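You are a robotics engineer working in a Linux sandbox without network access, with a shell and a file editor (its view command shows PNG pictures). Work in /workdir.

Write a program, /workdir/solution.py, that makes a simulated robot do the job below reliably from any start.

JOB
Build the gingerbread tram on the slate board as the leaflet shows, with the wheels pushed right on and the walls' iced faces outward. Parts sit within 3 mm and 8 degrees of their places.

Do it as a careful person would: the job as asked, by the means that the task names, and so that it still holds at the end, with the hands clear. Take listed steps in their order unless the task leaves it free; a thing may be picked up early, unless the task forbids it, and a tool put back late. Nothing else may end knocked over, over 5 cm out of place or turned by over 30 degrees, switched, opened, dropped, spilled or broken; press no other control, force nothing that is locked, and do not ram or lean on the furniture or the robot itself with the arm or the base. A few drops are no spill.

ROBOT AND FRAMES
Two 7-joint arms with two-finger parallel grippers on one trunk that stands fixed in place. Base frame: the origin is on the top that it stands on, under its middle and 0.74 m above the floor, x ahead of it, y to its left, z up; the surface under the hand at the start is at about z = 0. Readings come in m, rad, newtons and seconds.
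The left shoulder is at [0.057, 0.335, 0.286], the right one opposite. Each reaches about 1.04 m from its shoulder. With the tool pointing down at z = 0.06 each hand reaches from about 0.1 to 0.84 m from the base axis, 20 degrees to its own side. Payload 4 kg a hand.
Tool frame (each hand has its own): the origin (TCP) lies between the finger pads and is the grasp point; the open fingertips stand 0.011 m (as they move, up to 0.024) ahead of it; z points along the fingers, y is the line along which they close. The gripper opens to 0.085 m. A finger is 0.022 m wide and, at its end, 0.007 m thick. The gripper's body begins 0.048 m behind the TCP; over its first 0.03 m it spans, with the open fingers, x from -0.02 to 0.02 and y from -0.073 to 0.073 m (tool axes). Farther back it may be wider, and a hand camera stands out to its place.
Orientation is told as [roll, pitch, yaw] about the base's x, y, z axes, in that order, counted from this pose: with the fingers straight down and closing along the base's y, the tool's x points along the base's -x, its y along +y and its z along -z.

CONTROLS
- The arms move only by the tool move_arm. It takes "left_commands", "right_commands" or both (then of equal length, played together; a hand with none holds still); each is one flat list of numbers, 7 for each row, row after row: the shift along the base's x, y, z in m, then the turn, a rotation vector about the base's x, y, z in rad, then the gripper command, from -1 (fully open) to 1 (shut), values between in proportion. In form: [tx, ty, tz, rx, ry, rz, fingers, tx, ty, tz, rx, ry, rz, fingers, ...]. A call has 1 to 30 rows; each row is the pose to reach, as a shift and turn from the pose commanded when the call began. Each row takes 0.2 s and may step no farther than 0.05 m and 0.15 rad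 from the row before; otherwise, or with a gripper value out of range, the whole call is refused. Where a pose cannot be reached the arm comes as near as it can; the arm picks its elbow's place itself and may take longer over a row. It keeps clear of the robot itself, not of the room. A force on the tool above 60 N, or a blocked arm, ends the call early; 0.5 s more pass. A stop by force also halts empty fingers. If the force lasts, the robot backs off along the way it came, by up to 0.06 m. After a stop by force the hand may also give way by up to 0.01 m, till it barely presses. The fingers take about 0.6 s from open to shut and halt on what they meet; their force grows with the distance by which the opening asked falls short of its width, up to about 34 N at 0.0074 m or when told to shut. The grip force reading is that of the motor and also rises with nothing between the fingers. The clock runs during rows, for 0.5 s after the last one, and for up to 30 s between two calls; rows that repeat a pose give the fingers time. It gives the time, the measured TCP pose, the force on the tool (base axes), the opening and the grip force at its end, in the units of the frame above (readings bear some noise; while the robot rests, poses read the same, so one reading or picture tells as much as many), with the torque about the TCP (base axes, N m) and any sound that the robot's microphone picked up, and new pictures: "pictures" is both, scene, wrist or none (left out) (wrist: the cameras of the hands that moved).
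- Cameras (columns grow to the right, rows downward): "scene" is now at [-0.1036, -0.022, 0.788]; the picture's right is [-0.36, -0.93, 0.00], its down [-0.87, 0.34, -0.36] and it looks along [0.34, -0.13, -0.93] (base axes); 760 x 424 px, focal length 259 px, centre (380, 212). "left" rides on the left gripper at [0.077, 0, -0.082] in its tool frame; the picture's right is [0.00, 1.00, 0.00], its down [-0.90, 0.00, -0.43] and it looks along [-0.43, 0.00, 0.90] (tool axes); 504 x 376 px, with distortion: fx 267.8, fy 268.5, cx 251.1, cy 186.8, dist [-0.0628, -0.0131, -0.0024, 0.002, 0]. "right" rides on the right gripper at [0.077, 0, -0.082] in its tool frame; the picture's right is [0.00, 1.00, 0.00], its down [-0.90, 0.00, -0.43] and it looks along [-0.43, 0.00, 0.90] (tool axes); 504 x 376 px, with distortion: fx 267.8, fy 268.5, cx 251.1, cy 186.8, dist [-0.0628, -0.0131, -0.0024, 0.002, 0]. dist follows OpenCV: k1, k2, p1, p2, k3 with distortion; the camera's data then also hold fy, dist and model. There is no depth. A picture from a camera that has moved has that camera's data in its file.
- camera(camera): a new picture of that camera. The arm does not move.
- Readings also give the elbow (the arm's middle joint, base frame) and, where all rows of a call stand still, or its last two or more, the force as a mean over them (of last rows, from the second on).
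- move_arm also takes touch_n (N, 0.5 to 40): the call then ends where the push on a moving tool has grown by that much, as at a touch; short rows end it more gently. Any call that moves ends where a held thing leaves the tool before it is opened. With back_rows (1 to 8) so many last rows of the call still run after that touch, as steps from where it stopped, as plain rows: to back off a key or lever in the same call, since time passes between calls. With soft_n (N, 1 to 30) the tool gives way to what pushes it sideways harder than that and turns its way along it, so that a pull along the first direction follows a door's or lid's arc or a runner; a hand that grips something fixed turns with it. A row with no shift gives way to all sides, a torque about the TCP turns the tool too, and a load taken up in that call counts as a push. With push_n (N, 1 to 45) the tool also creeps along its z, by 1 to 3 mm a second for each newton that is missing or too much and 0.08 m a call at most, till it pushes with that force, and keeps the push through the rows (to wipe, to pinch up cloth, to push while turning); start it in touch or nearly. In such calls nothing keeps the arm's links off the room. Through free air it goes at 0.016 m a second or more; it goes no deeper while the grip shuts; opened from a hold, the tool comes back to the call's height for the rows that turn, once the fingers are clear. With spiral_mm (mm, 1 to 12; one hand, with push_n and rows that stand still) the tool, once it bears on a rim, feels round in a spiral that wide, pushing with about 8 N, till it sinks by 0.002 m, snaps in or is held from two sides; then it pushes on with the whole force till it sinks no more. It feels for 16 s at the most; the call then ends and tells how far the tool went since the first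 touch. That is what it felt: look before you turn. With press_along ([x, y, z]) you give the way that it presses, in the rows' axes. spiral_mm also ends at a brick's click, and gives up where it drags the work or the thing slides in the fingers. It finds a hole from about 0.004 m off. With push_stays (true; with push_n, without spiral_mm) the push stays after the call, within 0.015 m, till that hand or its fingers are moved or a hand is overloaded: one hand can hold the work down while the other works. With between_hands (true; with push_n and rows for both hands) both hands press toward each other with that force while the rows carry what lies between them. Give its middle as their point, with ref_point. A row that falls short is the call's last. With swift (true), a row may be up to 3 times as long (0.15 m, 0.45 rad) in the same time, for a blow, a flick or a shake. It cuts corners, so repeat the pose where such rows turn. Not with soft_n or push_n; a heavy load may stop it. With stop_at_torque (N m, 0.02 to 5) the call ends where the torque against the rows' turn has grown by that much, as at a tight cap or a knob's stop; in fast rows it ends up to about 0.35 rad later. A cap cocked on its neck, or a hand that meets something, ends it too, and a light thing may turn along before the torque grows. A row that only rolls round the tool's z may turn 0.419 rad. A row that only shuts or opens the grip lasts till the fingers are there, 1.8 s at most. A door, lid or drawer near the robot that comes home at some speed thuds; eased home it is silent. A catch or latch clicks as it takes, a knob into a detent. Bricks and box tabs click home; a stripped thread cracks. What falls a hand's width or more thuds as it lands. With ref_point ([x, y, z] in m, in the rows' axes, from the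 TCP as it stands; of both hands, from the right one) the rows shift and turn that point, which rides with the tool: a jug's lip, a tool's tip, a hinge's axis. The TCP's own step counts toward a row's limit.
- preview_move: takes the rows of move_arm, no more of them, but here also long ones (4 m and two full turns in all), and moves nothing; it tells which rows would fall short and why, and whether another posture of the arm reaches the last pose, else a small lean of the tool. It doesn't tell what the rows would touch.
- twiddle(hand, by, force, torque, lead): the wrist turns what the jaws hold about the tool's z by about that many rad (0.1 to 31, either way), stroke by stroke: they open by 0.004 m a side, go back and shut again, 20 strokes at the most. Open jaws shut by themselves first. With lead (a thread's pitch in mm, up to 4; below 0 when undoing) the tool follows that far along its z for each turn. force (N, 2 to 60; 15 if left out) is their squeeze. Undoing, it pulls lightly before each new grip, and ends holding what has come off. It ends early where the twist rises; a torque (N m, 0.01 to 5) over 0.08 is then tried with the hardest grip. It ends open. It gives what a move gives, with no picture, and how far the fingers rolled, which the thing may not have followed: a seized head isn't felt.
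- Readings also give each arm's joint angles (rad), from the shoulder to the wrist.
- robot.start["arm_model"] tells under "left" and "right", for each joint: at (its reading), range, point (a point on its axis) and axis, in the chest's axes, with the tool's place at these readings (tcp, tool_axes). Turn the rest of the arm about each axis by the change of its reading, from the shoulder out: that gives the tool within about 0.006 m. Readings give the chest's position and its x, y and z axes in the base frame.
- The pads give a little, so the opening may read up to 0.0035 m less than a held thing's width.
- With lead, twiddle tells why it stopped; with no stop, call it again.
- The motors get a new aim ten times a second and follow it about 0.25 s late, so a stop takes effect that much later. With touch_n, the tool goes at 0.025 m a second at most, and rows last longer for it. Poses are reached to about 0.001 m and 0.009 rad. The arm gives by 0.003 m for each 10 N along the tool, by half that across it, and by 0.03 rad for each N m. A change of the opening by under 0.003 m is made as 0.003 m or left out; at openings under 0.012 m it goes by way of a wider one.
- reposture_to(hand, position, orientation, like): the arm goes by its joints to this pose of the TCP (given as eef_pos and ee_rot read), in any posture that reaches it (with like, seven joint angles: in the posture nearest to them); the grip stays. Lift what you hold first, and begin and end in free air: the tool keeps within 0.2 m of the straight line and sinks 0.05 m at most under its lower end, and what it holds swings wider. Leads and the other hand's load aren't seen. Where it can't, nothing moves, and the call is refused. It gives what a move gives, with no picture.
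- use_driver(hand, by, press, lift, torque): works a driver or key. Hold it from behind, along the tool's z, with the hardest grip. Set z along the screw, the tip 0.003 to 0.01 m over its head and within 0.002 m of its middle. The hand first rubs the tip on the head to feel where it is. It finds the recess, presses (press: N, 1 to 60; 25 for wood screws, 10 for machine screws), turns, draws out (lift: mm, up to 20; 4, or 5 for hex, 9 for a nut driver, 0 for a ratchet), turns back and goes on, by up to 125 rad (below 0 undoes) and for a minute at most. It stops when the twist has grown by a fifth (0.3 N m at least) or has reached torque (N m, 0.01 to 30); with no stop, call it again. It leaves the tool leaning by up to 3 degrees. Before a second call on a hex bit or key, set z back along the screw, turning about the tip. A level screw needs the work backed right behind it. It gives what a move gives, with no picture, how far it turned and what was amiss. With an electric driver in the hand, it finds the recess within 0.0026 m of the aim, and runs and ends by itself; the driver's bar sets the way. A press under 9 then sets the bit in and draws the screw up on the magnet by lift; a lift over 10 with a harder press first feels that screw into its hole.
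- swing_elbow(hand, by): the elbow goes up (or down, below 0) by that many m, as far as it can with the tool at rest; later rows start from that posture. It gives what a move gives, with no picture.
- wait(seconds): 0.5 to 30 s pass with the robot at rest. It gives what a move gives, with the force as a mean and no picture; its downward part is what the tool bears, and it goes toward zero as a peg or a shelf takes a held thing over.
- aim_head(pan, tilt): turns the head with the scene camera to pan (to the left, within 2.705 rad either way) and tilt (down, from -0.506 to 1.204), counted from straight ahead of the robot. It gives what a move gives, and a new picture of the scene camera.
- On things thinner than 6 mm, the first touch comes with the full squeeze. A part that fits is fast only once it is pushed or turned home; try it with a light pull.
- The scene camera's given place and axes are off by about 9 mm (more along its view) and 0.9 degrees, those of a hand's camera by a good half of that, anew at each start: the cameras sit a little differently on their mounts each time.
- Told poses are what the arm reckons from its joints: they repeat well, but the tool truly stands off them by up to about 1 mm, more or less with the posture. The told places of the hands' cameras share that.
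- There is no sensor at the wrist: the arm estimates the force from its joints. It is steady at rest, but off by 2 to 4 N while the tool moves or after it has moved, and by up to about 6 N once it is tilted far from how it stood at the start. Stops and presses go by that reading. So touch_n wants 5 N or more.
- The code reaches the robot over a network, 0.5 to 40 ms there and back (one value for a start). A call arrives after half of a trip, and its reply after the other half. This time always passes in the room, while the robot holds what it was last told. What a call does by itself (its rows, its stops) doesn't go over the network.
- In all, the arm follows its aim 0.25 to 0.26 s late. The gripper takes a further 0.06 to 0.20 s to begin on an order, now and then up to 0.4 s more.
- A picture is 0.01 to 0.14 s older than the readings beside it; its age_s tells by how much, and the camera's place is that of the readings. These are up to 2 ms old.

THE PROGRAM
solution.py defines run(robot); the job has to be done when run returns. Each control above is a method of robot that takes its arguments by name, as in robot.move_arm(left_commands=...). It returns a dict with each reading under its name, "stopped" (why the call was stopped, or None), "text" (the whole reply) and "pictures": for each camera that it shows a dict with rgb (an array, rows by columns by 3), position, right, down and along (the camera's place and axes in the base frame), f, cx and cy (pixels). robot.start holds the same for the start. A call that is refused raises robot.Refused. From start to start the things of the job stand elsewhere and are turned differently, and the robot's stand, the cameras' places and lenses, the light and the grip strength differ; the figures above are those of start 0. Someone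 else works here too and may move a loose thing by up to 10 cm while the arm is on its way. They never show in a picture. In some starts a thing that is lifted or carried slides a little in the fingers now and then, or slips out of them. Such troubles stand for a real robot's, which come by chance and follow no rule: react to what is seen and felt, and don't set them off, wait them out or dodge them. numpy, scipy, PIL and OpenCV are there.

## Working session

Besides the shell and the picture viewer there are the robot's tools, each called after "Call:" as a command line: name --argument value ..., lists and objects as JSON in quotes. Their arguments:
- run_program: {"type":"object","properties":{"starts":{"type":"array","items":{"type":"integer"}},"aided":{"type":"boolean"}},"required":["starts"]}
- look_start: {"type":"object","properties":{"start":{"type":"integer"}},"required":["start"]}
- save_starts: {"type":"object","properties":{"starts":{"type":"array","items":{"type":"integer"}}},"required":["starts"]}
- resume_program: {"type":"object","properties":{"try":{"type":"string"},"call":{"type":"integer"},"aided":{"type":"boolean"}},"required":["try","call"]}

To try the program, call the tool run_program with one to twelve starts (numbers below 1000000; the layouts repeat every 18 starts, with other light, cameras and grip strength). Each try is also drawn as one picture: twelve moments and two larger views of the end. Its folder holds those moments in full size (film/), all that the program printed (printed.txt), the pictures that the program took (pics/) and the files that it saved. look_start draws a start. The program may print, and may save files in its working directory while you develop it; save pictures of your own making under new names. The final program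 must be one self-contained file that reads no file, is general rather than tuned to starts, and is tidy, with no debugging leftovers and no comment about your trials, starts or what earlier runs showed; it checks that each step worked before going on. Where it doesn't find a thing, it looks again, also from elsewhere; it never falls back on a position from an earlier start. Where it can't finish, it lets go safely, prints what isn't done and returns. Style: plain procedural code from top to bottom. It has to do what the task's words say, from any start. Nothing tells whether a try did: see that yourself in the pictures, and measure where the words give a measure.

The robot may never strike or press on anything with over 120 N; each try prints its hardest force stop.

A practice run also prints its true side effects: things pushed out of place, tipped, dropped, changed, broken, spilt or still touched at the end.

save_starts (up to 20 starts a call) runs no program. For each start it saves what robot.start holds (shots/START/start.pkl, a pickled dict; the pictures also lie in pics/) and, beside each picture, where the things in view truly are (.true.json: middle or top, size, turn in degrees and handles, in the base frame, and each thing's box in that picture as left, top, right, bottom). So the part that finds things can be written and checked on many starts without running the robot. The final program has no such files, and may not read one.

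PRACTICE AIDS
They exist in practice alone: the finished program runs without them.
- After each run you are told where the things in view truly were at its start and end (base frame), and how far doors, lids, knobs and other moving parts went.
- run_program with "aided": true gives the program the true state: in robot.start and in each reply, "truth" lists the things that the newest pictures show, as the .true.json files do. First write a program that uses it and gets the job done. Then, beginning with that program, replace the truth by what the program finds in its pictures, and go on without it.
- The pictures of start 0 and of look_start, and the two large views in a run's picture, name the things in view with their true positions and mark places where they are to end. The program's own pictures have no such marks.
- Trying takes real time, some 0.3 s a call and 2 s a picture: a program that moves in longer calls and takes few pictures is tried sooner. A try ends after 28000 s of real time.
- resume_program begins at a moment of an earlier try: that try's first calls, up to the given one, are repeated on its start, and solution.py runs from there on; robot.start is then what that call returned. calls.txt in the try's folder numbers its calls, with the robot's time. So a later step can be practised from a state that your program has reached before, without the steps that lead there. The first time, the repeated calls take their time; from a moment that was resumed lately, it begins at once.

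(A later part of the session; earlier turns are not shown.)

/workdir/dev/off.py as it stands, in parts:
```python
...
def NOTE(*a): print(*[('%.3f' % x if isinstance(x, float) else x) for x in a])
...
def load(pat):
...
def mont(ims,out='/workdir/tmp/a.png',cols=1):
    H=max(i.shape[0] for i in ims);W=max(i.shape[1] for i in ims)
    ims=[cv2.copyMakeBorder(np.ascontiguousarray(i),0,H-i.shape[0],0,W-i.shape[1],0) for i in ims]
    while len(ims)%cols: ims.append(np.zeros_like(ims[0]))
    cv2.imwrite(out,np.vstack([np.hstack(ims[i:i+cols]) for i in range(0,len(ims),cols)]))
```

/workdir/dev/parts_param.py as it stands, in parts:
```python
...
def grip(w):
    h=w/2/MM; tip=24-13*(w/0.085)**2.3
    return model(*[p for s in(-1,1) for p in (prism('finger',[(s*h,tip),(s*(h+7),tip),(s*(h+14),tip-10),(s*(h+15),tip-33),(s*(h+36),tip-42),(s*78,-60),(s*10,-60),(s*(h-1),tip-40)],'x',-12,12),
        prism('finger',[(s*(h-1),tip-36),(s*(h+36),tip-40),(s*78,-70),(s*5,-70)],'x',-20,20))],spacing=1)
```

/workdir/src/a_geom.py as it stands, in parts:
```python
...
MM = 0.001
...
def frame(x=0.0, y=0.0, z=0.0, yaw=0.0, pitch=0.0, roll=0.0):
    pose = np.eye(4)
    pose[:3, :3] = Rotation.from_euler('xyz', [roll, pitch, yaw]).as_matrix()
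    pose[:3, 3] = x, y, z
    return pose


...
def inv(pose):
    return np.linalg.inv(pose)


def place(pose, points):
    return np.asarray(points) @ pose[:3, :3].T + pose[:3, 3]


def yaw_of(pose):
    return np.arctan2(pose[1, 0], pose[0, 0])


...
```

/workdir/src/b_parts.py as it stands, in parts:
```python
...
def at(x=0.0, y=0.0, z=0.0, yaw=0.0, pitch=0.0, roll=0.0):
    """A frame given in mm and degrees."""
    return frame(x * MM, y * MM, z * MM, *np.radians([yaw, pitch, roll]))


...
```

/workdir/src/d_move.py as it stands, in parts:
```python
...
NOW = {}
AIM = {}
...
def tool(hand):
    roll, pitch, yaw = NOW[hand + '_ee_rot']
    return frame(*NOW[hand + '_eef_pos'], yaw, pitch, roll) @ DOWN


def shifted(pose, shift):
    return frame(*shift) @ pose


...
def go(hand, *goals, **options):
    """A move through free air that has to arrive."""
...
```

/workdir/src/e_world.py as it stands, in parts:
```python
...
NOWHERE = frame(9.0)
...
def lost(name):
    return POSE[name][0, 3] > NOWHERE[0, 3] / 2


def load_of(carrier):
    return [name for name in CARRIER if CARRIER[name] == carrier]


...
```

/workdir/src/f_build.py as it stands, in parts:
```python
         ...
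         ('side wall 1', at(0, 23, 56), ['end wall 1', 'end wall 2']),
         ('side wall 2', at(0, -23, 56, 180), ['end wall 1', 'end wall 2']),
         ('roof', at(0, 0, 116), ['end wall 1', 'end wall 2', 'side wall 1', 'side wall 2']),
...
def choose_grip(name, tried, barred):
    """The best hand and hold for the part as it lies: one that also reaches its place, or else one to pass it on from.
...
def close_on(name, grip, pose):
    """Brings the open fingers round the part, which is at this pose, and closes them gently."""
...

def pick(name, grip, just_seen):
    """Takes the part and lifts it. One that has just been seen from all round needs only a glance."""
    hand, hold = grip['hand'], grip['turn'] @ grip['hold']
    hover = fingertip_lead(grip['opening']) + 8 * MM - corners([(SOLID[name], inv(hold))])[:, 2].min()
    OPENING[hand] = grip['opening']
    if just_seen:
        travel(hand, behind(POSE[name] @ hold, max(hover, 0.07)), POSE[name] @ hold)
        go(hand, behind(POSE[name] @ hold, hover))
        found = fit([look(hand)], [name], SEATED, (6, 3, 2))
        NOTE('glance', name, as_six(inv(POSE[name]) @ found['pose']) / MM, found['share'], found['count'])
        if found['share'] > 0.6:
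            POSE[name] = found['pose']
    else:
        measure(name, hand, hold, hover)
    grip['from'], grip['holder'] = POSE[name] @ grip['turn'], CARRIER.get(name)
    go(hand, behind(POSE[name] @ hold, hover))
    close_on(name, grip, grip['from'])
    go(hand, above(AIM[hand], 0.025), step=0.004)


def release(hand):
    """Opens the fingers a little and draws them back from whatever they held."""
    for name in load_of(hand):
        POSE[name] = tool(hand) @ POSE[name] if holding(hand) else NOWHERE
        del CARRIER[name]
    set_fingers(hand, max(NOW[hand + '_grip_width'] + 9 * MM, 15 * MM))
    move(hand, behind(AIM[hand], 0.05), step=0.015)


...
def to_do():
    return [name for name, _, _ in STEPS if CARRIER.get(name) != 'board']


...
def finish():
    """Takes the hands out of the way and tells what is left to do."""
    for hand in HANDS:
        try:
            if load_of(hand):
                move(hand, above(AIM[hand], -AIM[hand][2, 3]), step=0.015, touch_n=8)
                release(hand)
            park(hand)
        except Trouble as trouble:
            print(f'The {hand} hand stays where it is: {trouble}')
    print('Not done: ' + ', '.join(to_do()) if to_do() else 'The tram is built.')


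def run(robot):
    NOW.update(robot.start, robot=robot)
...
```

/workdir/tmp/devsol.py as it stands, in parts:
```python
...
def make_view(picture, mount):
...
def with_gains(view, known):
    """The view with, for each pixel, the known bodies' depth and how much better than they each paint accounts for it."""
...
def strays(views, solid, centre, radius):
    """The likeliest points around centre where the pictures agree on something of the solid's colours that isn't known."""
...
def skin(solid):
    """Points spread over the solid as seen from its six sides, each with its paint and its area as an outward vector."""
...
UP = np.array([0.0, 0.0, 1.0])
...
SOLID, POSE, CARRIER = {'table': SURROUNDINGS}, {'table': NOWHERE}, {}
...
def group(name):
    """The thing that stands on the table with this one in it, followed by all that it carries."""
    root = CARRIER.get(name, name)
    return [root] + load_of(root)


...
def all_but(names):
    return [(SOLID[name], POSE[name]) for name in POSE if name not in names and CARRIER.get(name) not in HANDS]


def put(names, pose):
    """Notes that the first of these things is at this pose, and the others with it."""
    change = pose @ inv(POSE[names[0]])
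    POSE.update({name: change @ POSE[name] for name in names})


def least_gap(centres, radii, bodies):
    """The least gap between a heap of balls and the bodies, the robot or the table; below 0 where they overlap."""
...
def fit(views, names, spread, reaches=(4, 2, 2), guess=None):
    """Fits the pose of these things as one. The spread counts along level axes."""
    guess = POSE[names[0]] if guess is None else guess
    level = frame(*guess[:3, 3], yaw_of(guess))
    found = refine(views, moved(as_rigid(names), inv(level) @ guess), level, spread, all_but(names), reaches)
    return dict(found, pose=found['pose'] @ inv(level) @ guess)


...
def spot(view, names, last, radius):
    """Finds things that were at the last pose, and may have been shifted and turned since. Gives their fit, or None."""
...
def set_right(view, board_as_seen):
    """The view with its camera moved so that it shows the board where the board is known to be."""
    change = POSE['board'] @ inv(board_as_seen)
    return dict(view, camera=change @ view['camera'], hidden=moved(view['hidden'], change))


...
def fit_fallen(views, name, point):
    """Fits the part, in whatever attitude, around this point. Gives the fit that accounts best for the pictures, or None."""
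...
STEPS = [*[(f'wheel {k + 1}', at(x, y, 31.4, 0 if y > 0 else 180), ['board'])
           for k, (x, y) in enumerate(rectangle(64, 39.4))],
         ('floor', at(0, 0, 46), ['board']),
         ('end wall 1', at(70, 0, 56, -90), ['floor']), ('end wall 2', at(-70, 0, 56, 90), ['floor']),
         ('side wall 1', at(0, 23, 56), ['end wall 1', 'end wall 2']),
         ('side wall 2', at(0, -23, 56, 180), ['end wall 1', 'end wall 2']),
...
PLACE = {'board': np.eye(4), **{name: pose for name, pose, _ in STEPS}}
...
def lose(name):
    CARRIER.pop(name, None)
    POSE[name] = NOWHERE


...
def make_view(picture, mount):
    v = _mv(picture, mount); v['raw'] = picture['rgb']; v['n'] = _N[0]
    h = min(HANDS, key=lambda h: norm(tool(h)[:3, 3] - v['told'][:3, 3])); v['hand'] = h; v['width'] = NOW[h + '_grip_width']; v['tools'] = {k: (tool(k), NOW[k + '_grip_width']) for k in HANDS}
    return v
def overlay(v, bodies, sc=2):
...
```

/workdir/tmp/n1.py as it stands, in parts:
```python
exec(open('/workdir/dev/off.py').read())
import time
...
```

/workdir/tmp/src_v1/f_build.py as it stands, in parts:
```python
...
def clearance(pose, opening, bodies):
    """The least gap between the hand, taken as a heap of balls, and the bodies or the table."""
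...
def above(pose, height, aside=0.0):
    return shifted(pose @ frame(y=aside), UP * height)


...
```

```bash
cd /workdir; awk '$2>1620 && $2<1800' runs/055_start187/calls.txt | head -40; python3 - <<'E'
import json,glob,cv2,numpy as np,os
d='runs/055_start187/pics/'
fs=sorted(glob.glob(d+'*.png'),key=lambda f:int(os.path.basename(f).split('_')[0]))
fs=[f for f in fs if 710<=int(os.path.basename(f).split('_')[0])<=800]
ims=[]
for f in fs:
    j=json.load(open(f[:-4]+'.json'))
    print(os.path.basename(f),{k:j[k] for k in j if k in('position','along','clock','time')})
    im=cv2.resize(cv2.imread(f),(378,282));cv2.putText(im,os.path.basename(f),(5,20),0,0.6,(0,255,255),2);ims.append(im)
while len(ims)%5: ims.append(np.zeros_like(ims[0]))
cv2.imwrite('tmp/m187.png',np.vstack([np.hstack(ims[i:i+5]) for i in range(0,len(ims),5)]))
E
```

```text
734 1621.4 s reposture_to
735 1621.4 s preview_move
736 1622.3 s move_arm
737 1622.3 s camera
738 1625.9 s move_arm
739 1631.7 s reposture_to
740 1632.7 s aim_head
741 1657.7 s reposture_to
742 1657.7 s preview_move
743 1659.2 s move_arm
744 1659.3 s camera
745 1677.4 s reposture_to
746 1677.4 s preview_move
747 1678.3 s move_arm
748 1678.3 s camera
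749 1689.7 s reposture_to
750 1689.7 s preview_move
751 1690.7 s move_arm
752 1690.7 s camera
753 1705.2 s reposture_to
754 1720.4 s reposture_to
755 1720.4 s preview_move
756 1721.3 s move_arm
757 1721.3 s camera
758 1738.9 s reposture_to
759 1739.0 s preview_move
760 1739.9 s move_arm
761 1739.9 s camera
762 1756.5 s reposture_to
763 1756.5 s preview_move
764 1757.5 s move_arm
765 1757.5 s camera
766 1782.8 s reposture_to
767 1789.1 s reposture_to
768 1795.2 s reposture_to
769 1795.3 s preview_move
770 1797.2 s move_arm
771 1797.3 s preview_move
772 1799.2 s move_arm
773 1799.2 s preview_move
711_right.png {'position': [0.2061, 0.0346, 0.2623], 'along': [-0.1415, -0.0126, -0.9899]}
716_right.png {'position': [0.2491, 0.1064, 0.3235], 'along': [-0.1446, -0.0125, -0.9894]}
718_right.png {'position': [0.2517, -0.0336, 0.326], 'along': [-0.1426, -0.0121, -0.9897]}
725_left.png {'position': [0.2291, 0.4972, 0.2173], 'along': [0.1893, -0.3887, -0.9018]}
727_left.png {'position': [0.2828, 0.5221, 0.1704], 'along': [0.1897, -0.3883, -0.9018]}
739_left.png {'position': [0.2517, 0.0647, 0.379], 'along': [0.4307, 0.0103, -0.9025]}
741_left.png {'position': [0.1724, 0.2149, 0.3788], 'along': [0.431, 0.0096, -0.9024]}
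743_left.png {'position': [0.3635, 0.2187, 0.3793], 'along': [0.4303, 0.01, -0.9027]}
745_left.png {'position': [0.3684, -0.0857, 0.3791], 'along': [0.4302, 0.0112, -0.9027]}
747_left.png {'position': [0.1789, -0.0885, 0.3791], 'along': [0.4315, 0.0098, -0.9021]}
753_right.png {'position': [0.2814, 0.0702, 0.2706], 'along': [0.4323, 0.0049, -0.9017]}
755_right.png {'position': [0.2255, 0.177, 0.2703], 'along': [0.4326, 0.0041, -0.9016]}
757_right.png {'position': [0.3614, 0.1793, 0.2702], 'along': [0.4313, 0.0045, -0.9022]}
760_right.png {'position': [0.3643, -0.037, 0.2705], 'along': [0.4323, 0.0058, -0.9017]}
762_right.png {'position': [0.2287, -0.04, 0.2705], 'along': [0.434, 0.0053, -0.9009]}
768_right.png {'position': [0.484, 0.123, 0.1493], 'along': [-0.6064, -0.2069, -0.7678]}
774_right.png {'position': [0.4711, 0.1233, 0.331], 'along': [-0.6042, -0.2038, -0.7703]}
789_left.png {'position': [0.3613, -0.0467, 0.324], 'along': [-0.4251, -0.0159, -0.905]}
792_scene.png {'position': [-0.0896, -0.0001, 0.7959], 'along': [0.4708, -0.0006, -0.8823]}
796_right.png {'position': [0.1974, -0.6417, 0.3799], 'along': [0.428, 0.0011, -0.9038]}
800_right.png {'position': [0.2666, -0.6375, 0.3794], 'along': [0.4284, 0.0011, -0.9036]}
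```

View /workdir/tmp/m187.png

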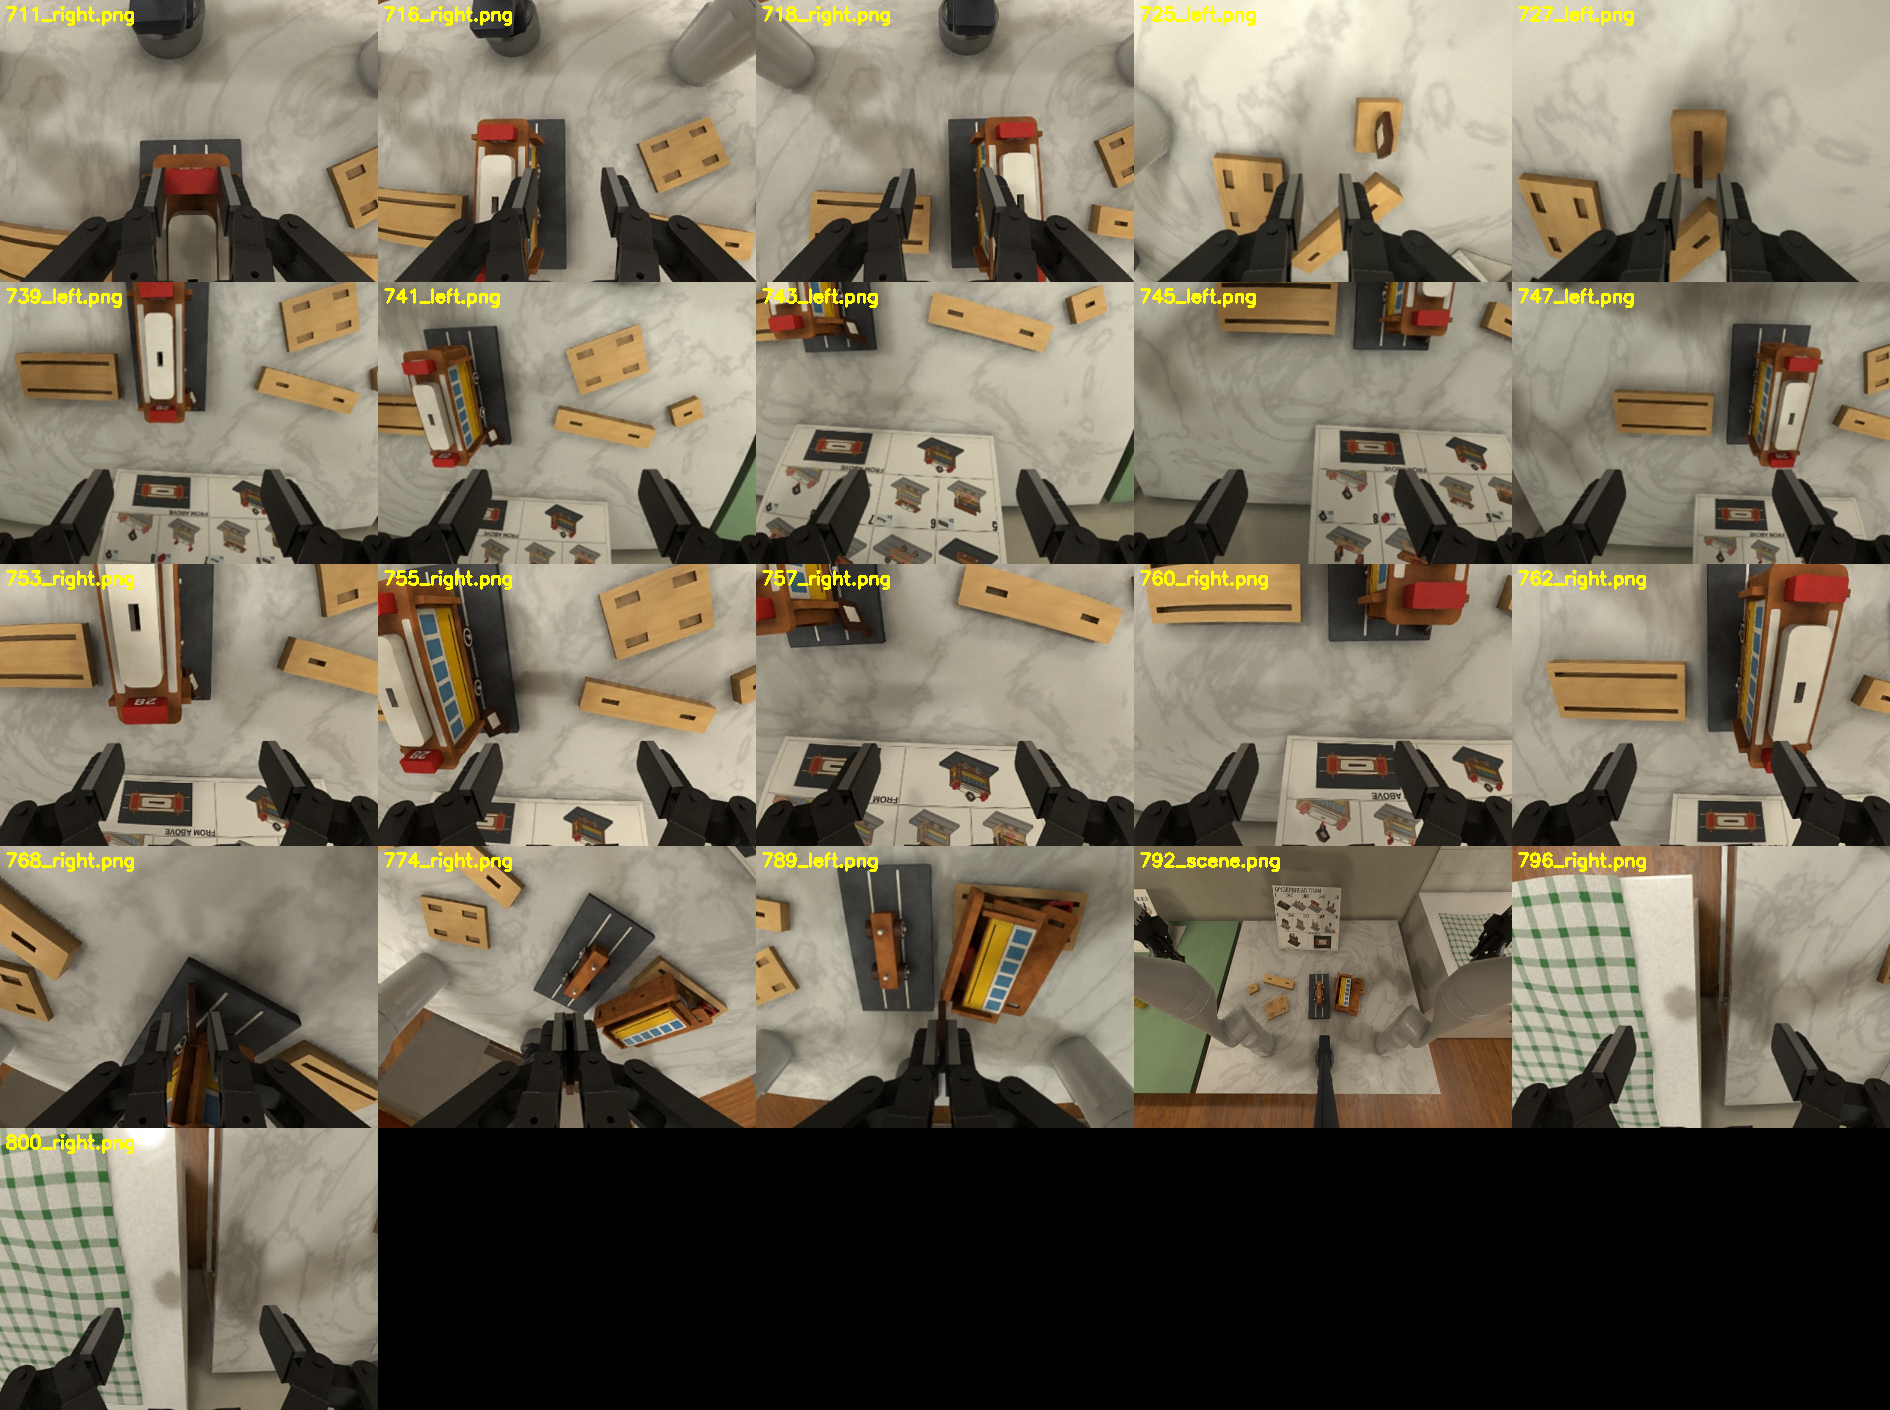

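```bash
cd /workdir; ls dev; cat dev/off.py dev/build.sh dev/final.sh; grep -n "def " src/a_geom.py src/c_see.py; sed -n '/^def skin/,/^def /p;/^def make_view/,/^def /p' src/*.py; cat runs/055_start187/pics/768_right.json; ls runs/055_start187/pics | grep -v png | grep -v '_\(left\|right\|scene\).json' | head
```

```text
aided_survey.py
base.py
build.sh
crop.py
dims.py
dv.py
dv2.py
final.sh
fz.py
guard.py
hooks.py
mont.py
names.py
off.py
parts_param.py
rep.sh
x1.py
x2.py
x3.py
x4.py
x5.py
x6.py
x7.py
x8.py
import glob,sys
exec(open('/workdir/tmp/devsol.py').read())
def NOTE(*a): print(*[('%.3f' % x if isinstance(x, float) else x) for x in a])
def SHOW(*a): pass
def load(pat):
    d=pickle.load(open(sorted(glob.glob('/workdir/runs/'+pat+'*.pkl'))[0],'rb'))
    for D,k in((POSE,'POSE'),(CARRIER,'CARRIER'),(MOUNT,'MOUNT'),(NOW,'NOW'),(OPENING,'OPENING')): D.clear(); D.update(d.get(k,{}))
    POSE.setdefault("table",NOWHERE)
    for v in d['views']:
        v['rgb']=white_balanced(v['raw']); v['hidden']=[]
        if 'tool' in v:
            fix=v['camera']@inv(v['told']@MOUNT[v['hand']])
            T=v['tools']
            v['hidden']=[(SOLID[n],fix@T[h][0]@POSE[n]) for h in HANDS for n in load_of(h)]+[(gripper(T[h][1]),fix@T[h][0]) for h in HANDS]+[(WRIST,fix@T[other(v['hand'])][0])]
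    return d['views']
def zoom(v,bodies,box,sc=5):
    """turned picture, box in turned 1x px"""
    im=overlay(v,bodies,sc); x0,y0,x1,y1=[t*sc for t in box]; return im[y0:y1,x0:x1]
def mont(ims,out='/workdir/tmp/a.png',cols=1):
    H=max(i.shape[0] for i in ims);W=max(i.shape[1] for i in ims)
    ims=[cv2.copyMakeBorder(np.ascontiguousarray(i),0,H-i.shape[0],0,W-i.shape[1],0) for i in ims]
    while len(ims)%cols: ims.append(np.zeros_like(ims[0]))
    cv2.imwrite(out,np.vstack([np.hstack(ims[i:i+cols]) for i in range(0,len(ims),cols)]))
#!/bin/bash
# dev/build.sh [extra files] : concatenates src + dev hooks into solution.py
cd /workdir; cat src/[a-z]_*.py dev/hooks.py "$@" > solution.py; python dev/names.py solution.py && wc -l solution.py
#!/bin/bash
# dev/final.sh OUT : the final program = src without the NOTE/SHOW lines
cd /workdir; cat src/[a-z]_*.py | grep -vE '^\s*(NOTE|SHOW)\(' > "$1"; python -c "import ast,sys; ast.parse(open('$1').read())" && python dev/names.py "$1" && wc -l "$1"
src/a_geom.py:15:def frame(x=0.0, y=0.0, z=0.0, yaw=0.0, pitch=0.0, roll=0.0):
src/a_geom.py:22:def nudge(six):
src/a_geom.py:30:def inv(pose):
src/a_geom.py:34:def place(pose, points):
src/a_geom.py:38:def yaw_of(pose):
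src/a_geom.py:42:def wrap(angle, period=2 * np.pi):
src/a_geom.py:46:def norm(vectors):
src/a_geom.py:61:def rectangle(length, width, u=0.0, v=0.0, radius=0.0):
src/a_geom.py:69:def circle(diameter, u=0.0, v=0.0, sides=24):
src/a_geom.py:74:def mirrored(half):
src/a_geom.py:78:def prism(paint, outline, axis, low, high, blunt=0.0):
src/a_geom.py:90:def model(*prisms, spacing=1.3 * MM):
src/a_geom.py:109:def seen_points(solid, chosen, eye):
src/a_geom.py:119:def crosses_box(eye, rays, low, high):
src/a_geom.py:124:def hit_prism(p, eye, rays):
src/a_geom.py:144:def cast(bodies, eye, rays):
src/a_geom.py:164:def project(view, points, camera=None):
src/a_geom.py:175:def rays_through(view, pixels):
src/a_geom.py:180:def within(view, pixels, margin=0):
src/a_geom.py:185:def sample(image, pixels):
src/a_geom.py:190:def tones(rgb):
src/a_geom.py:196:def white_balanced(rgb):
src/a_geom.py:207:def match_edges(view, solid, pose, others, reach):
src/a_geom.py:259:def misfit(view, found, pose, camera=None):
src/a_geom.py:264:def solve(errors, weight, start, spread, tolerance):
src/c_see.py:11:def make_view(picture, mount):
src/c_see.py:20:def paint_shares(view):
src/c_see.py:32:def level_grid(centre, half, step):
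src/c_see.py:37:def moved(bodies, pose):
src/c_see.py:41:def corners(bodies):
src/c_see.py:46:def edge_points(bodies):
src/c_see.py:50:def table_pose(view):
src/c_see.py:59:def search(view, bodies, centre, radius, yaws):
src/c_see.py:98:def search_table(view, bodies, yaws):
src/c_see.py:109:def with_gains(view, known):
src/c_see.py:126:def pixels_of(view, points):
src/c_see.py:134:def strays(views, solid, centre, radius):
src/c_see.py:155:def skin(solid):
src/c_see.py:169:def gain(views, surface, turns, shifts):
src/c_see.py:182:def tumble(views, solid, point):
src/c_see.py:201:def refine(views, bodies, guess, spread, others=(), reaches=(6, 3, 2)):
src/c_see.py:212:        def errors(six):
src/c_see.py:224:def favour(views, bodies, instead, others):
def make_view(picture, mount):
    u, _, v = np.linalg.svd(np.c_[picture['right'], picture['down'], picture['along']])
    told = np.eye(4)
    told[:3, :3], told[:3, 3] = u @ v, picture['position']
    lens = np.array([[picture['f'], 0, picture['cx']], [0, picture.get('fy', picture['f']), picture['cy']], [0, 0, 1]])
    return {'rgb': white_balanced(picture['rgb']), 'told': told, 'camera': told @ mount, 'lens': lens,
            'dist': np.array(picture.get('dist', np.zeros(5)), float), 'hidden': []}


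def paint_shares(view):
def skin(solid):
    """Points spread over the solid as seen from its six sides, each with its paint and its area as an outward vector."""
    size, pieces = solid['high'] - solid['low'], []
    for axis, side in itertools.product(range(3), BOTH):
        counts = np.where(np.arange(3) == axis, 1, np.ceil(size / (size @ np.roll(size, 1) / 170) ** 0.5))
        cells = np.stack(np.meshgrid(*[(np.arange(count) + 0.5) / count for count in counts]), -1).reshape(-1, 3)
        outward = side * np.eye(3)[axis]
        rays = solid['low'] + cells * size - 50 * outward
        depth, paint, _ = cast([(solid, np.eye(4))], 50 * outward, rays)
        pieces += [(50 * outward + d * ray, p, outward * np.prod(size / counts) / size[axis])
                   for d, ray, p in zip(depth, rays, paint) if np.isfinite(d)]
    return [np.array(column) for column in zip(*pieces)]


def gain(views, surface, turns, shifts):
{"position": [0.484, 0.123, 0.1493], "right": [0.4889, -0.8585, -0.1548], "down": [-0.6271, -0.4692, 0.6218], "along": [-0.6064, -0.2069, -0.7678], "f": 267.8, "cx": 251.1, "cy": 186.8, "fy": 268.5, "dist": [-0.0628, -0.0131, -0.0024, 0.002, 0], "model": "radial", "age_s": 0.135}
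```

View /workdir/runs/055_start187/pics/768_right.png

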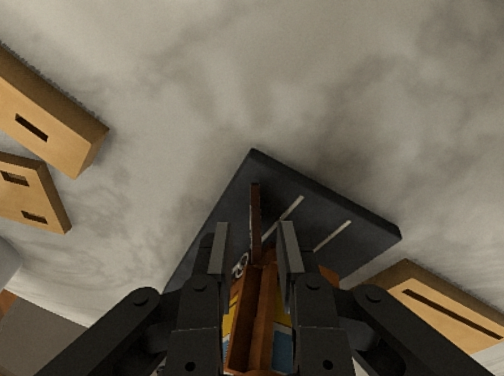

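```bash
cd /workdir; cat src/[a-z]_*.py dev/hooks.py > tmp/devsol.py; cat > dev/x9.py <<'E'
exec(open('/workdir/dev/off.py').read())
import json,pickle,time
from PIL import Image
d='/workdir/runs/055_start187/pics/'
def V(n):
    j=json.load(open(d+n+'.json')); j['rgb']=np.array(Image.open(d+n+'.png').convert('RGB'))
    v=make_view(j,np.eye(4)); v['raw']=j['rgb']; return v
for name,_,_ in STEPS[:-1]:
    POSE[name],CARRIER[name]=POSE['board']@PLACE[name],'board'
lose('pantograph')
put(group('board'),frame(0.283,0.033,0,0.0))
views=[V(n) for n in('741_left','755_right','757_right','753_right','762_right','760_right')]
f=spot(views[0],group('board'),POSE['board'],0.05); put(group('board'),frame(*f['pose'][:2,3],0,yaw_of(f['pose'])))
print(POSE['board'][:3,3],yaw_of(POSE['board']))
out=[]
for v in views:
    g=fit([v],group('board'),[5*MM]*3+[0.02]*3,(10,6,3,2,2)); print(g['share'],g['count'])
    out.append(with_gains(set_right(v,g['pose']),all_but([])))
pts=strays(out,SOLID['pantograph'],np.array([0.36,0.07,0.03]),0.12); print(pts)
g=fit_fallen(out,'pantograph',pts[0])
POSE['pantograph']=g['pose']
pickle.dump(dict(POSE),open('/workdir/tmp/p187.pkl','wb'))
p=place(g['pose'],skin(SOLID['pantograph'])[0])
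for z in range(0,130,8): print(z, round(least_gap(p+UP*z*MM,np.zeros(len(p)),all_but(['pantograph']))/MM,1))
mont([overlay(v,[(SOLID['pantograph'],g['pose'])],2) for v in out[:3]],cols=3)
E
time python dev/x9.py; sed -n 1,30p dev/hooks.py | head -5; grep -n "import" src/a_geom.py
```

```text
# ---- dev hooks
import time, pickle
np.set_printoptions(precision=2, suppress=True, linewidth=200)
1:import heapq
2:import itertools
4:import cv2
5:import numpy as np
6:from scipy.optimize import least_squares
7:from scipy.spatial import KDTree
8:from scipy.spatial.transform import RotationTraceback (most recent call last):
  File "/workdir/dev/x9.py", line 12, in <module>
    views=[V(n) for n in('741_left','755_right','757_right','753_right','762_right','760_right')]
           ~^^^
  File "/workdir/dev/x9.py", line 7, in V
    v=make_view(j,np.eye(4)); v['raw']=j['rgb']; return v
  File "<string>", line 1914, in make_view
  File "<string>", line 1914, in <lambda>
  File "<string>", line 663, in tool
KeyError: 'left_ee_rot'

real	0m0.707s
user	0m0.787s
sys	0m0.053s
```

```bash
cd /workdir; cat src/[a-z]_*.py > tmp/plain.py; sed -n '/^def overlay/,/^def /p' dev/hooks.py | sed '$d' > tmp/ov.py; sed -i "1s#.*#exec(open('/workdir/dev/off.py').read().replace('devsol','plain')); exec(open('/workdir/tmp/ov.py').read()); np.set_printoptions(precision=3,suppress=True)#" dev/x9.py; time python dev/x9.py
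```

```text
Traceback (most recent call last):
  File "/workdir/dev/x9.py", line 13, in <module>
    f=spot(views[0],group('board'),POSE['board'],0.05); put(group('board'),frame(*f['pose'][:2,3],0,yaw_of(f['pose'])))
  File "<string>", line 999, in spot
NameError: name 'as_six' is not defined

real	0m1.288s
user	0m1.404s
sys	0m0.056s
```

```bash
cd /workdir; echo "as_six=lambda p: np.r_[p[:3,3],Rotation.from_matrix(p[:3,:3]).as_rotvec()]" >> tmp/ov.py; time python dev/x9.py
```

```text
  spot board [ 4.775 -0.186  2.702  1.497 -5.277 20.881] 0.916 879
[0.288 0.033 0.   ] 0.020877315589228857
0.9114857744994731 865
0.8723181580324437 1667
0.7993827160493827 518
0.9166666666666666 847
0.8636655948553055 1343
0.8068376068376069 472
stray [370.5  68.5  21. ] 0.373
stray [442.5  68.5 153. ] 0.210
[array([0.37 , 0.068, 0.021], dtype=float32), array([0.442, 0.068, 0.153], dtype=float32)]
fallen pantograph (0.89, 232) [371.606  75.554  32.568] up [0.862 0.159 0.481] [(0.88, 1209), (0.89, 1219), (0.89, 1203), (0.89, 1224), (0.89, 1229), (0.88, 1210), (0.89, 1208), (0.88, 1208), (0.89, 1206), (0.9, 1220), (0.9, 1223), (0.27, 140), (0.89, 1202), (0.3, 226)]
0 -0.8
8 -2.0
16 -3.0
24 -3.0
32 -3.0
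40 -2.8
48 -2.8
56 -2.8
64 -2.8
72 -2.8
80 -2.8
88 -2.8
96 -2.8
104 1.9
112 6.9
120 17.9
128 23.8
real	0m13.466s
user	0m16.204s
sys	0m0.296s
```

```bash
cd /workdir; python - <<'E'
p='src/f_build.py'; s=open(p).read()
s=s.replace('''def pick(name, grip, just_seen):
''','''def side_step(name, hand):
    """A short shift after which the hand and its part can rise without catching under anything; none if that is so already."""
    def gap(shift):
        return min(least_gap(points + shift, np.zeros(len(points)), others),
                   clearance(shifted(tool(hand), shift), NOW[hand + '_grip_width'], others))

    points, others = place(tool(hand) @ POSE[name], skin(SOLID[name])[0]), all_but([])
    rise, none = np.outer(np.arange(0.006, 0.17, 0.008), UP), np.zeros(3)
    grazing = np.clip(gap(none), -1 * MM, 0) - 0.7 * MM
    for length in () if all(gap(shift) > grazing for shift in rise) else (0.015, 0.03, 0.05):
        ways = [place(at(yaw=yaw), [length, 0, slope * length]) for yaw in range(0, 360, 30) for slope in (0.15, 0.6)]
        paths = [([gap(k * way) for k in np.linspace(0.15, 1, 6)], way) for way in ways]
        for gaps, way in sorted(paths, key=lambda path: -sum(path[0])):
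            if min(gaps) > grazing and all(gap(way + shift) > 5 * MM for shift in rise):
                NOTE('side step', name, way / MM, np.array(gaps) / MM)
                return way
    return none


def pick(name, grip, just_seen):
''')
s=s.replace('''    close_on(name, grip, grip['from'])
    go(hand, above(AIM[hand], 0.025), step=0.004)
''','''    close_on(name, grip, grip['from'])
    way = np.zeros(3) if grip['holder'] else side_step(name, hand)
    if way.any():
        grip['from'] = shifted(grip['from'], way * (1, 1, 0))
        go(hand, shifted(AIM[hand], way), step=0.004)
    go(hand, above(AIM[hand], 0.025), step=0.004)
''')
s=s.replace('''    print('Not done: ' + ', '.join(to_do()) if to_do() else 'The tram is built.')
''','''    print('Not done: ' + ', '.join(to_do()) if to_do() else 'The tram is built.')
    if lost('board') and load_of('board'):
        print('The tram is no longer to be seen as it was built, so these may be undone too: ' + ', '.join(load_of('board')))
''')
open(p,'w').write(s)
E
cat src/[a-z]_*.py > tmp/plain.py
cat > dev/x10.py <<'E'
exec(open('/workdir/dev/off.py').read().replace('devsol','plain')); exec(open('/workdir/tmp/ov.py').read()); np.set_printoptions(precision=3,suppress=True)
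import pickle,time
for name,_,_ in STEPS[:-1]: CARRIER[name]='board'
CARRIER.pop('pantograph')
POSE.update(pickle.load(open('/workdir/tmp/p187.pkl','rb')))
st=pickle.load(open(sorted(glob.glob('/workdir/shots/*/start.pkl'))[0],'rb')); NOW.update(st)
def trial(name):
    P=POSE[name].copy()
    t=time.time(); g=choose_grip(name,[],[]); print('choose',time.time()-t)
    if not g: print('no grip'); return
    T=P@g['turn']@g['hold']; h=g['hand']; print('along',T[:3,2], T[:3,3])
    globals()['tool']=lambda hand:T
    NOW[h+'_grip_width']=g['width']-1*MM
    POSE[name],CARRIER[name]=inv(T)@P@g['turn'],h
    t=time.time(); print('way',side_step(name,h),time.time()-t)
    CARRIER.pop(name); POSE[name]=P
trial('pantograph')
B=POSE['board']
for pose in (at(0,48,13,0,0,90), at(40,46,13,20,0,90), at(90,10,13,80,0,90), at(0,140,3,0,0,90)):
    POSE['pantograph']=B@pose
    p=place(POSE['pantograph'],skin(SOLID['pantograph'])[0]); print('rest',least_gap(p,np.zeros(len(p)),all_but(['pantograph'])))
    trial('pantograph')
POSE['pantograph']=NOWHERE; CARRIER.pop('sign 2')
for pose in (at(0,42,10), at(-85,0,10,90), at(0,150,0)):
    POSE['sign 2']=B@pose; trial('sign 2')
for n in ('sign 1','sign 2','roof','side wall 2'): lose(n)
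for pose in (at(0,-23,70,180), at(0,-23,66,180,4,0)):
    POSE['side wall 2']=B@pose; trial('side wall 2')
lose('side wall 2')
POSE['roof']=B@at(0,150,0); trial('roof')
E
grep -n "^def at\|^at =" -A3 src/*.py | head; time python dev/x10.py
```

```text
src/b_parts.py:9:def at(x=0.0, y=0.0, z=0.0, yaw=0.0, pitch=0.0, roll=0.0):
src/b_parts.py-10-    """A frame given in mm and degrees."""
src/b_parts.py-11-    return frame(x * MM, y * MM, z * MM, *np.radians([yaw, pitch, roll]))
src/b_parts.py-12-
--
src/f_build.py:501:def at_distance(hand, home, out, distance):
src/f_build.py-502-    """The commanded pose, moved along the way out till it is so far from home."""
src/f_build.py-503-    return shifted(AIM[hand], out * (distance - (AIM[hand] - home)[:3, 3] @ out))
src/f_build.py-504-
grip pantograph ('left', 5, 0, 75, 0, 180) 4.023 False [19.29   0.     0.169]
choose 2.6342310905456543
along [-0.289  0.01  -0.957] [0.39  0.084 0.043]
side step pantograph [25.981 15.    18.   ] [ 1.921  3.859  5.807  8.205 28.861 31.921]
way [0.026 0.015 0.018] 0.6981117725372314
rest -0.004800000001005295
choose 4.517127275466919
no grip
rest -0.004800000001005295
choose 4.476296663284302
no grip
rest -0.004800000001005297
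choose 4.077374696731567
no grip
rest -0.00010000000100529637
grip pantograph ('left', 2, 1, 270, 0, 0) 3.605 False [ -0.    -17.664  19.   ]
choose 2.660109281539917
along [-0. -0. -1.] [0.285 0.154 0.021]
way [0. 0. 0.] 0.022088050842285156
grip sign 2 ('right', 0, 0, 15, 0, 180) 1.788 True [ 0.     5.544 29.69 ]
choose 1.1760799884796143
along [ 0.005 -0.259 -0.966] [0.287 0.08  0.04 ]
way [0. 0. 0.] 0.050201416015625
choose 3.5327908992767334
no grip
grip sign 2 ('right', 0, 0, 0, 0, 180) 0.390 True [ 0.    0.   23.42]
choose 1.205887794494629
along [ 0.  0. -1.] [0.285 0.183 0.023]
way [0. 0. 0.] 0.0261843204498291
grip side wall 2 ('right', 0, 0, 0, 0, 180) 0.155 True [ 0.     0.    62.971]
choose 1.0169572830200195
along [ 0.  0. -1.] [0.288 0.01  0.133]
way [0. 0. 0.] 0.02916741371154785
grip side wall 2 ('right', 0, 0, 0, 0, 180) 0.320 True [ 0.     0.    62.971]
choose 0.8941776752471924
along [ 0.07   0.001 -0.998] [0.284 0.01  0.129]
way [0. 0. 0.] 0.029998064041137695
grip roof ('right', 0, 1, 0, 0, 0) 0.507 True [ 0.     0.    29.815]
choose 2.2477097511291504
along [ 0.  0. -1.] [0.285 0.183 0.03 ]
way [0. 0. 0.] 0.024445772171020508
real	0m29.936s
user	0m30.056s
sys	0m0.040s
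```

```bash
cd /workdir; python - <<'E'
p='src/f_build.py'; s=open(p).read()
a=s.index('def side_step'); b=s.index('def pick(')
s=s[:a]+'''def side_step(name, hand):
    """A short shift after which the hand and its part can rise without catching under anything, if one is needed and open."""
    def gap(shift):
        return min(least_gap(points + shift, np.zeros(len(points)), others),
                   clearance(shifted(tool(hand), shift), NOW[hand + '_grip_width'], others))

    points, others = place(tool(hand) @ POSE[name], skin(SOLID[name])[0]), all_but([])
    rise = np.outer(np.arange(0.006, 0.17, 0.008), UP)
    grazing = np.clip(gap(np.zeros(3)), -1 * MM, 0) - 0.7 * MM
    if all(gap(shift) > grazing for shift in rise):
        return None
    for length in (0.015, 0.03, 0.05):
        ways = [place(at(yaw=yaw), [length, 0, slope * length]) for yaw in range(0, 360, 30) for slope in (0.15, 0.6)]
        paths = [([gap(k * way) for k in np.linspace(0.15, 1, 6)], way) for way in ways]
        for gaps, way in sorted(paths, key=lambda path: -sum(path[0])):
            if min(gaps) > grazing and all(gap(way + shift) > 5 * MM for shift in rise):
                NOTE('side step', name, way / MM, np.array(gaps) / MM)
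                return way
    return None


'''+s[b:]
s=s.replace('''    way = np.zeros(3) if grip['holder'] else side_step(name, hand)
    if way.any():
''','''    way = None if grip['holder'] else side_step(name, hand)
    if way is not None:
''')
open(p,'w').write(s)
E
cat src/[a-z]_*.py > tmp/plain.py; python dev/x10.py | grep -E "^way|side step"; dev/final.sh solution.py; diff tmp/solution_055.py solution.py; awk 'length>130' solution.py | wc -l; cp solution.py tmp/solution_056.py; cp -r src tmp/src_056
```

```text
side step pantograph [25.981 15.    18.   ] [ 1.921  3.859  5.807  8.205 28.861 31.921]
way [0.026 0.015 0.018] 0.5533010959625244
way None 0.01690196990966797
way None 0.039522647857666016
way None 0.020897865295410156
way None 0.02362203598022461
way None 0.02450108528137207
way None 0.02030777931213379
unused: []
1872 solution.py
1350a1351,1370
> def side_step(name, hand):
>     """A short shift after which the hand and its part can rise without catching under anything, if one is needed and open."""
>     def gap(shift):
>         return min(least_gap(points + shift, np.zeros(len(points)), others),
>                    clearance(shifted(tool(hand), shift), NOW[hand + '_grip_width'], others))
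> 
>     points, others = place(tool(hand) @ POSE[name], skin(SOLID[name])[0]), all_but([])
>     rise = np.outer(np.arange(0.006, 0.17, 0.008), UP)
>     grazing = np.clip(gap(np.zeros(3)), -1 * MM, 0) - 0.7 * MM
>     if all(gap(shift) > grazing for shift in rise):
>         return None
>     for length in (0.015, 0.03, 0.05):
>         ways = [place(at(yaw=yaw), [length, 0, slope * length]) for yaw in range(0, 360, 30) for slope in (0.15, 0.6)]
>         paths = [([gap(k * way) for k in np.linspace(0.15, 1, 6)], way) for way in ways]
>         for gaps, way in sorted(paths, key=lambda path: -sum(path[0])):
>             if min(gaps) > grazing and all(gap(way + shift) > 5 * MM for shift in rise):
>                 return way
>     return None
> 
> 
1366a1387,1390
>     way = None if grip['holder'] else side_step(name, hand)
>     if way is not None:
>         grip['from'] = shifted(grip['from'], way * (1, 1, 0))
>         go(hand, shifted(AIM[hand], way), step=0.004)
1832a1857,1858
>     if lost('board') and load_of('board'):
>         print('The tram is no longer to be seen as it was built, so these may be undone too: ' + ', '.join(load_of('board')))
0
```

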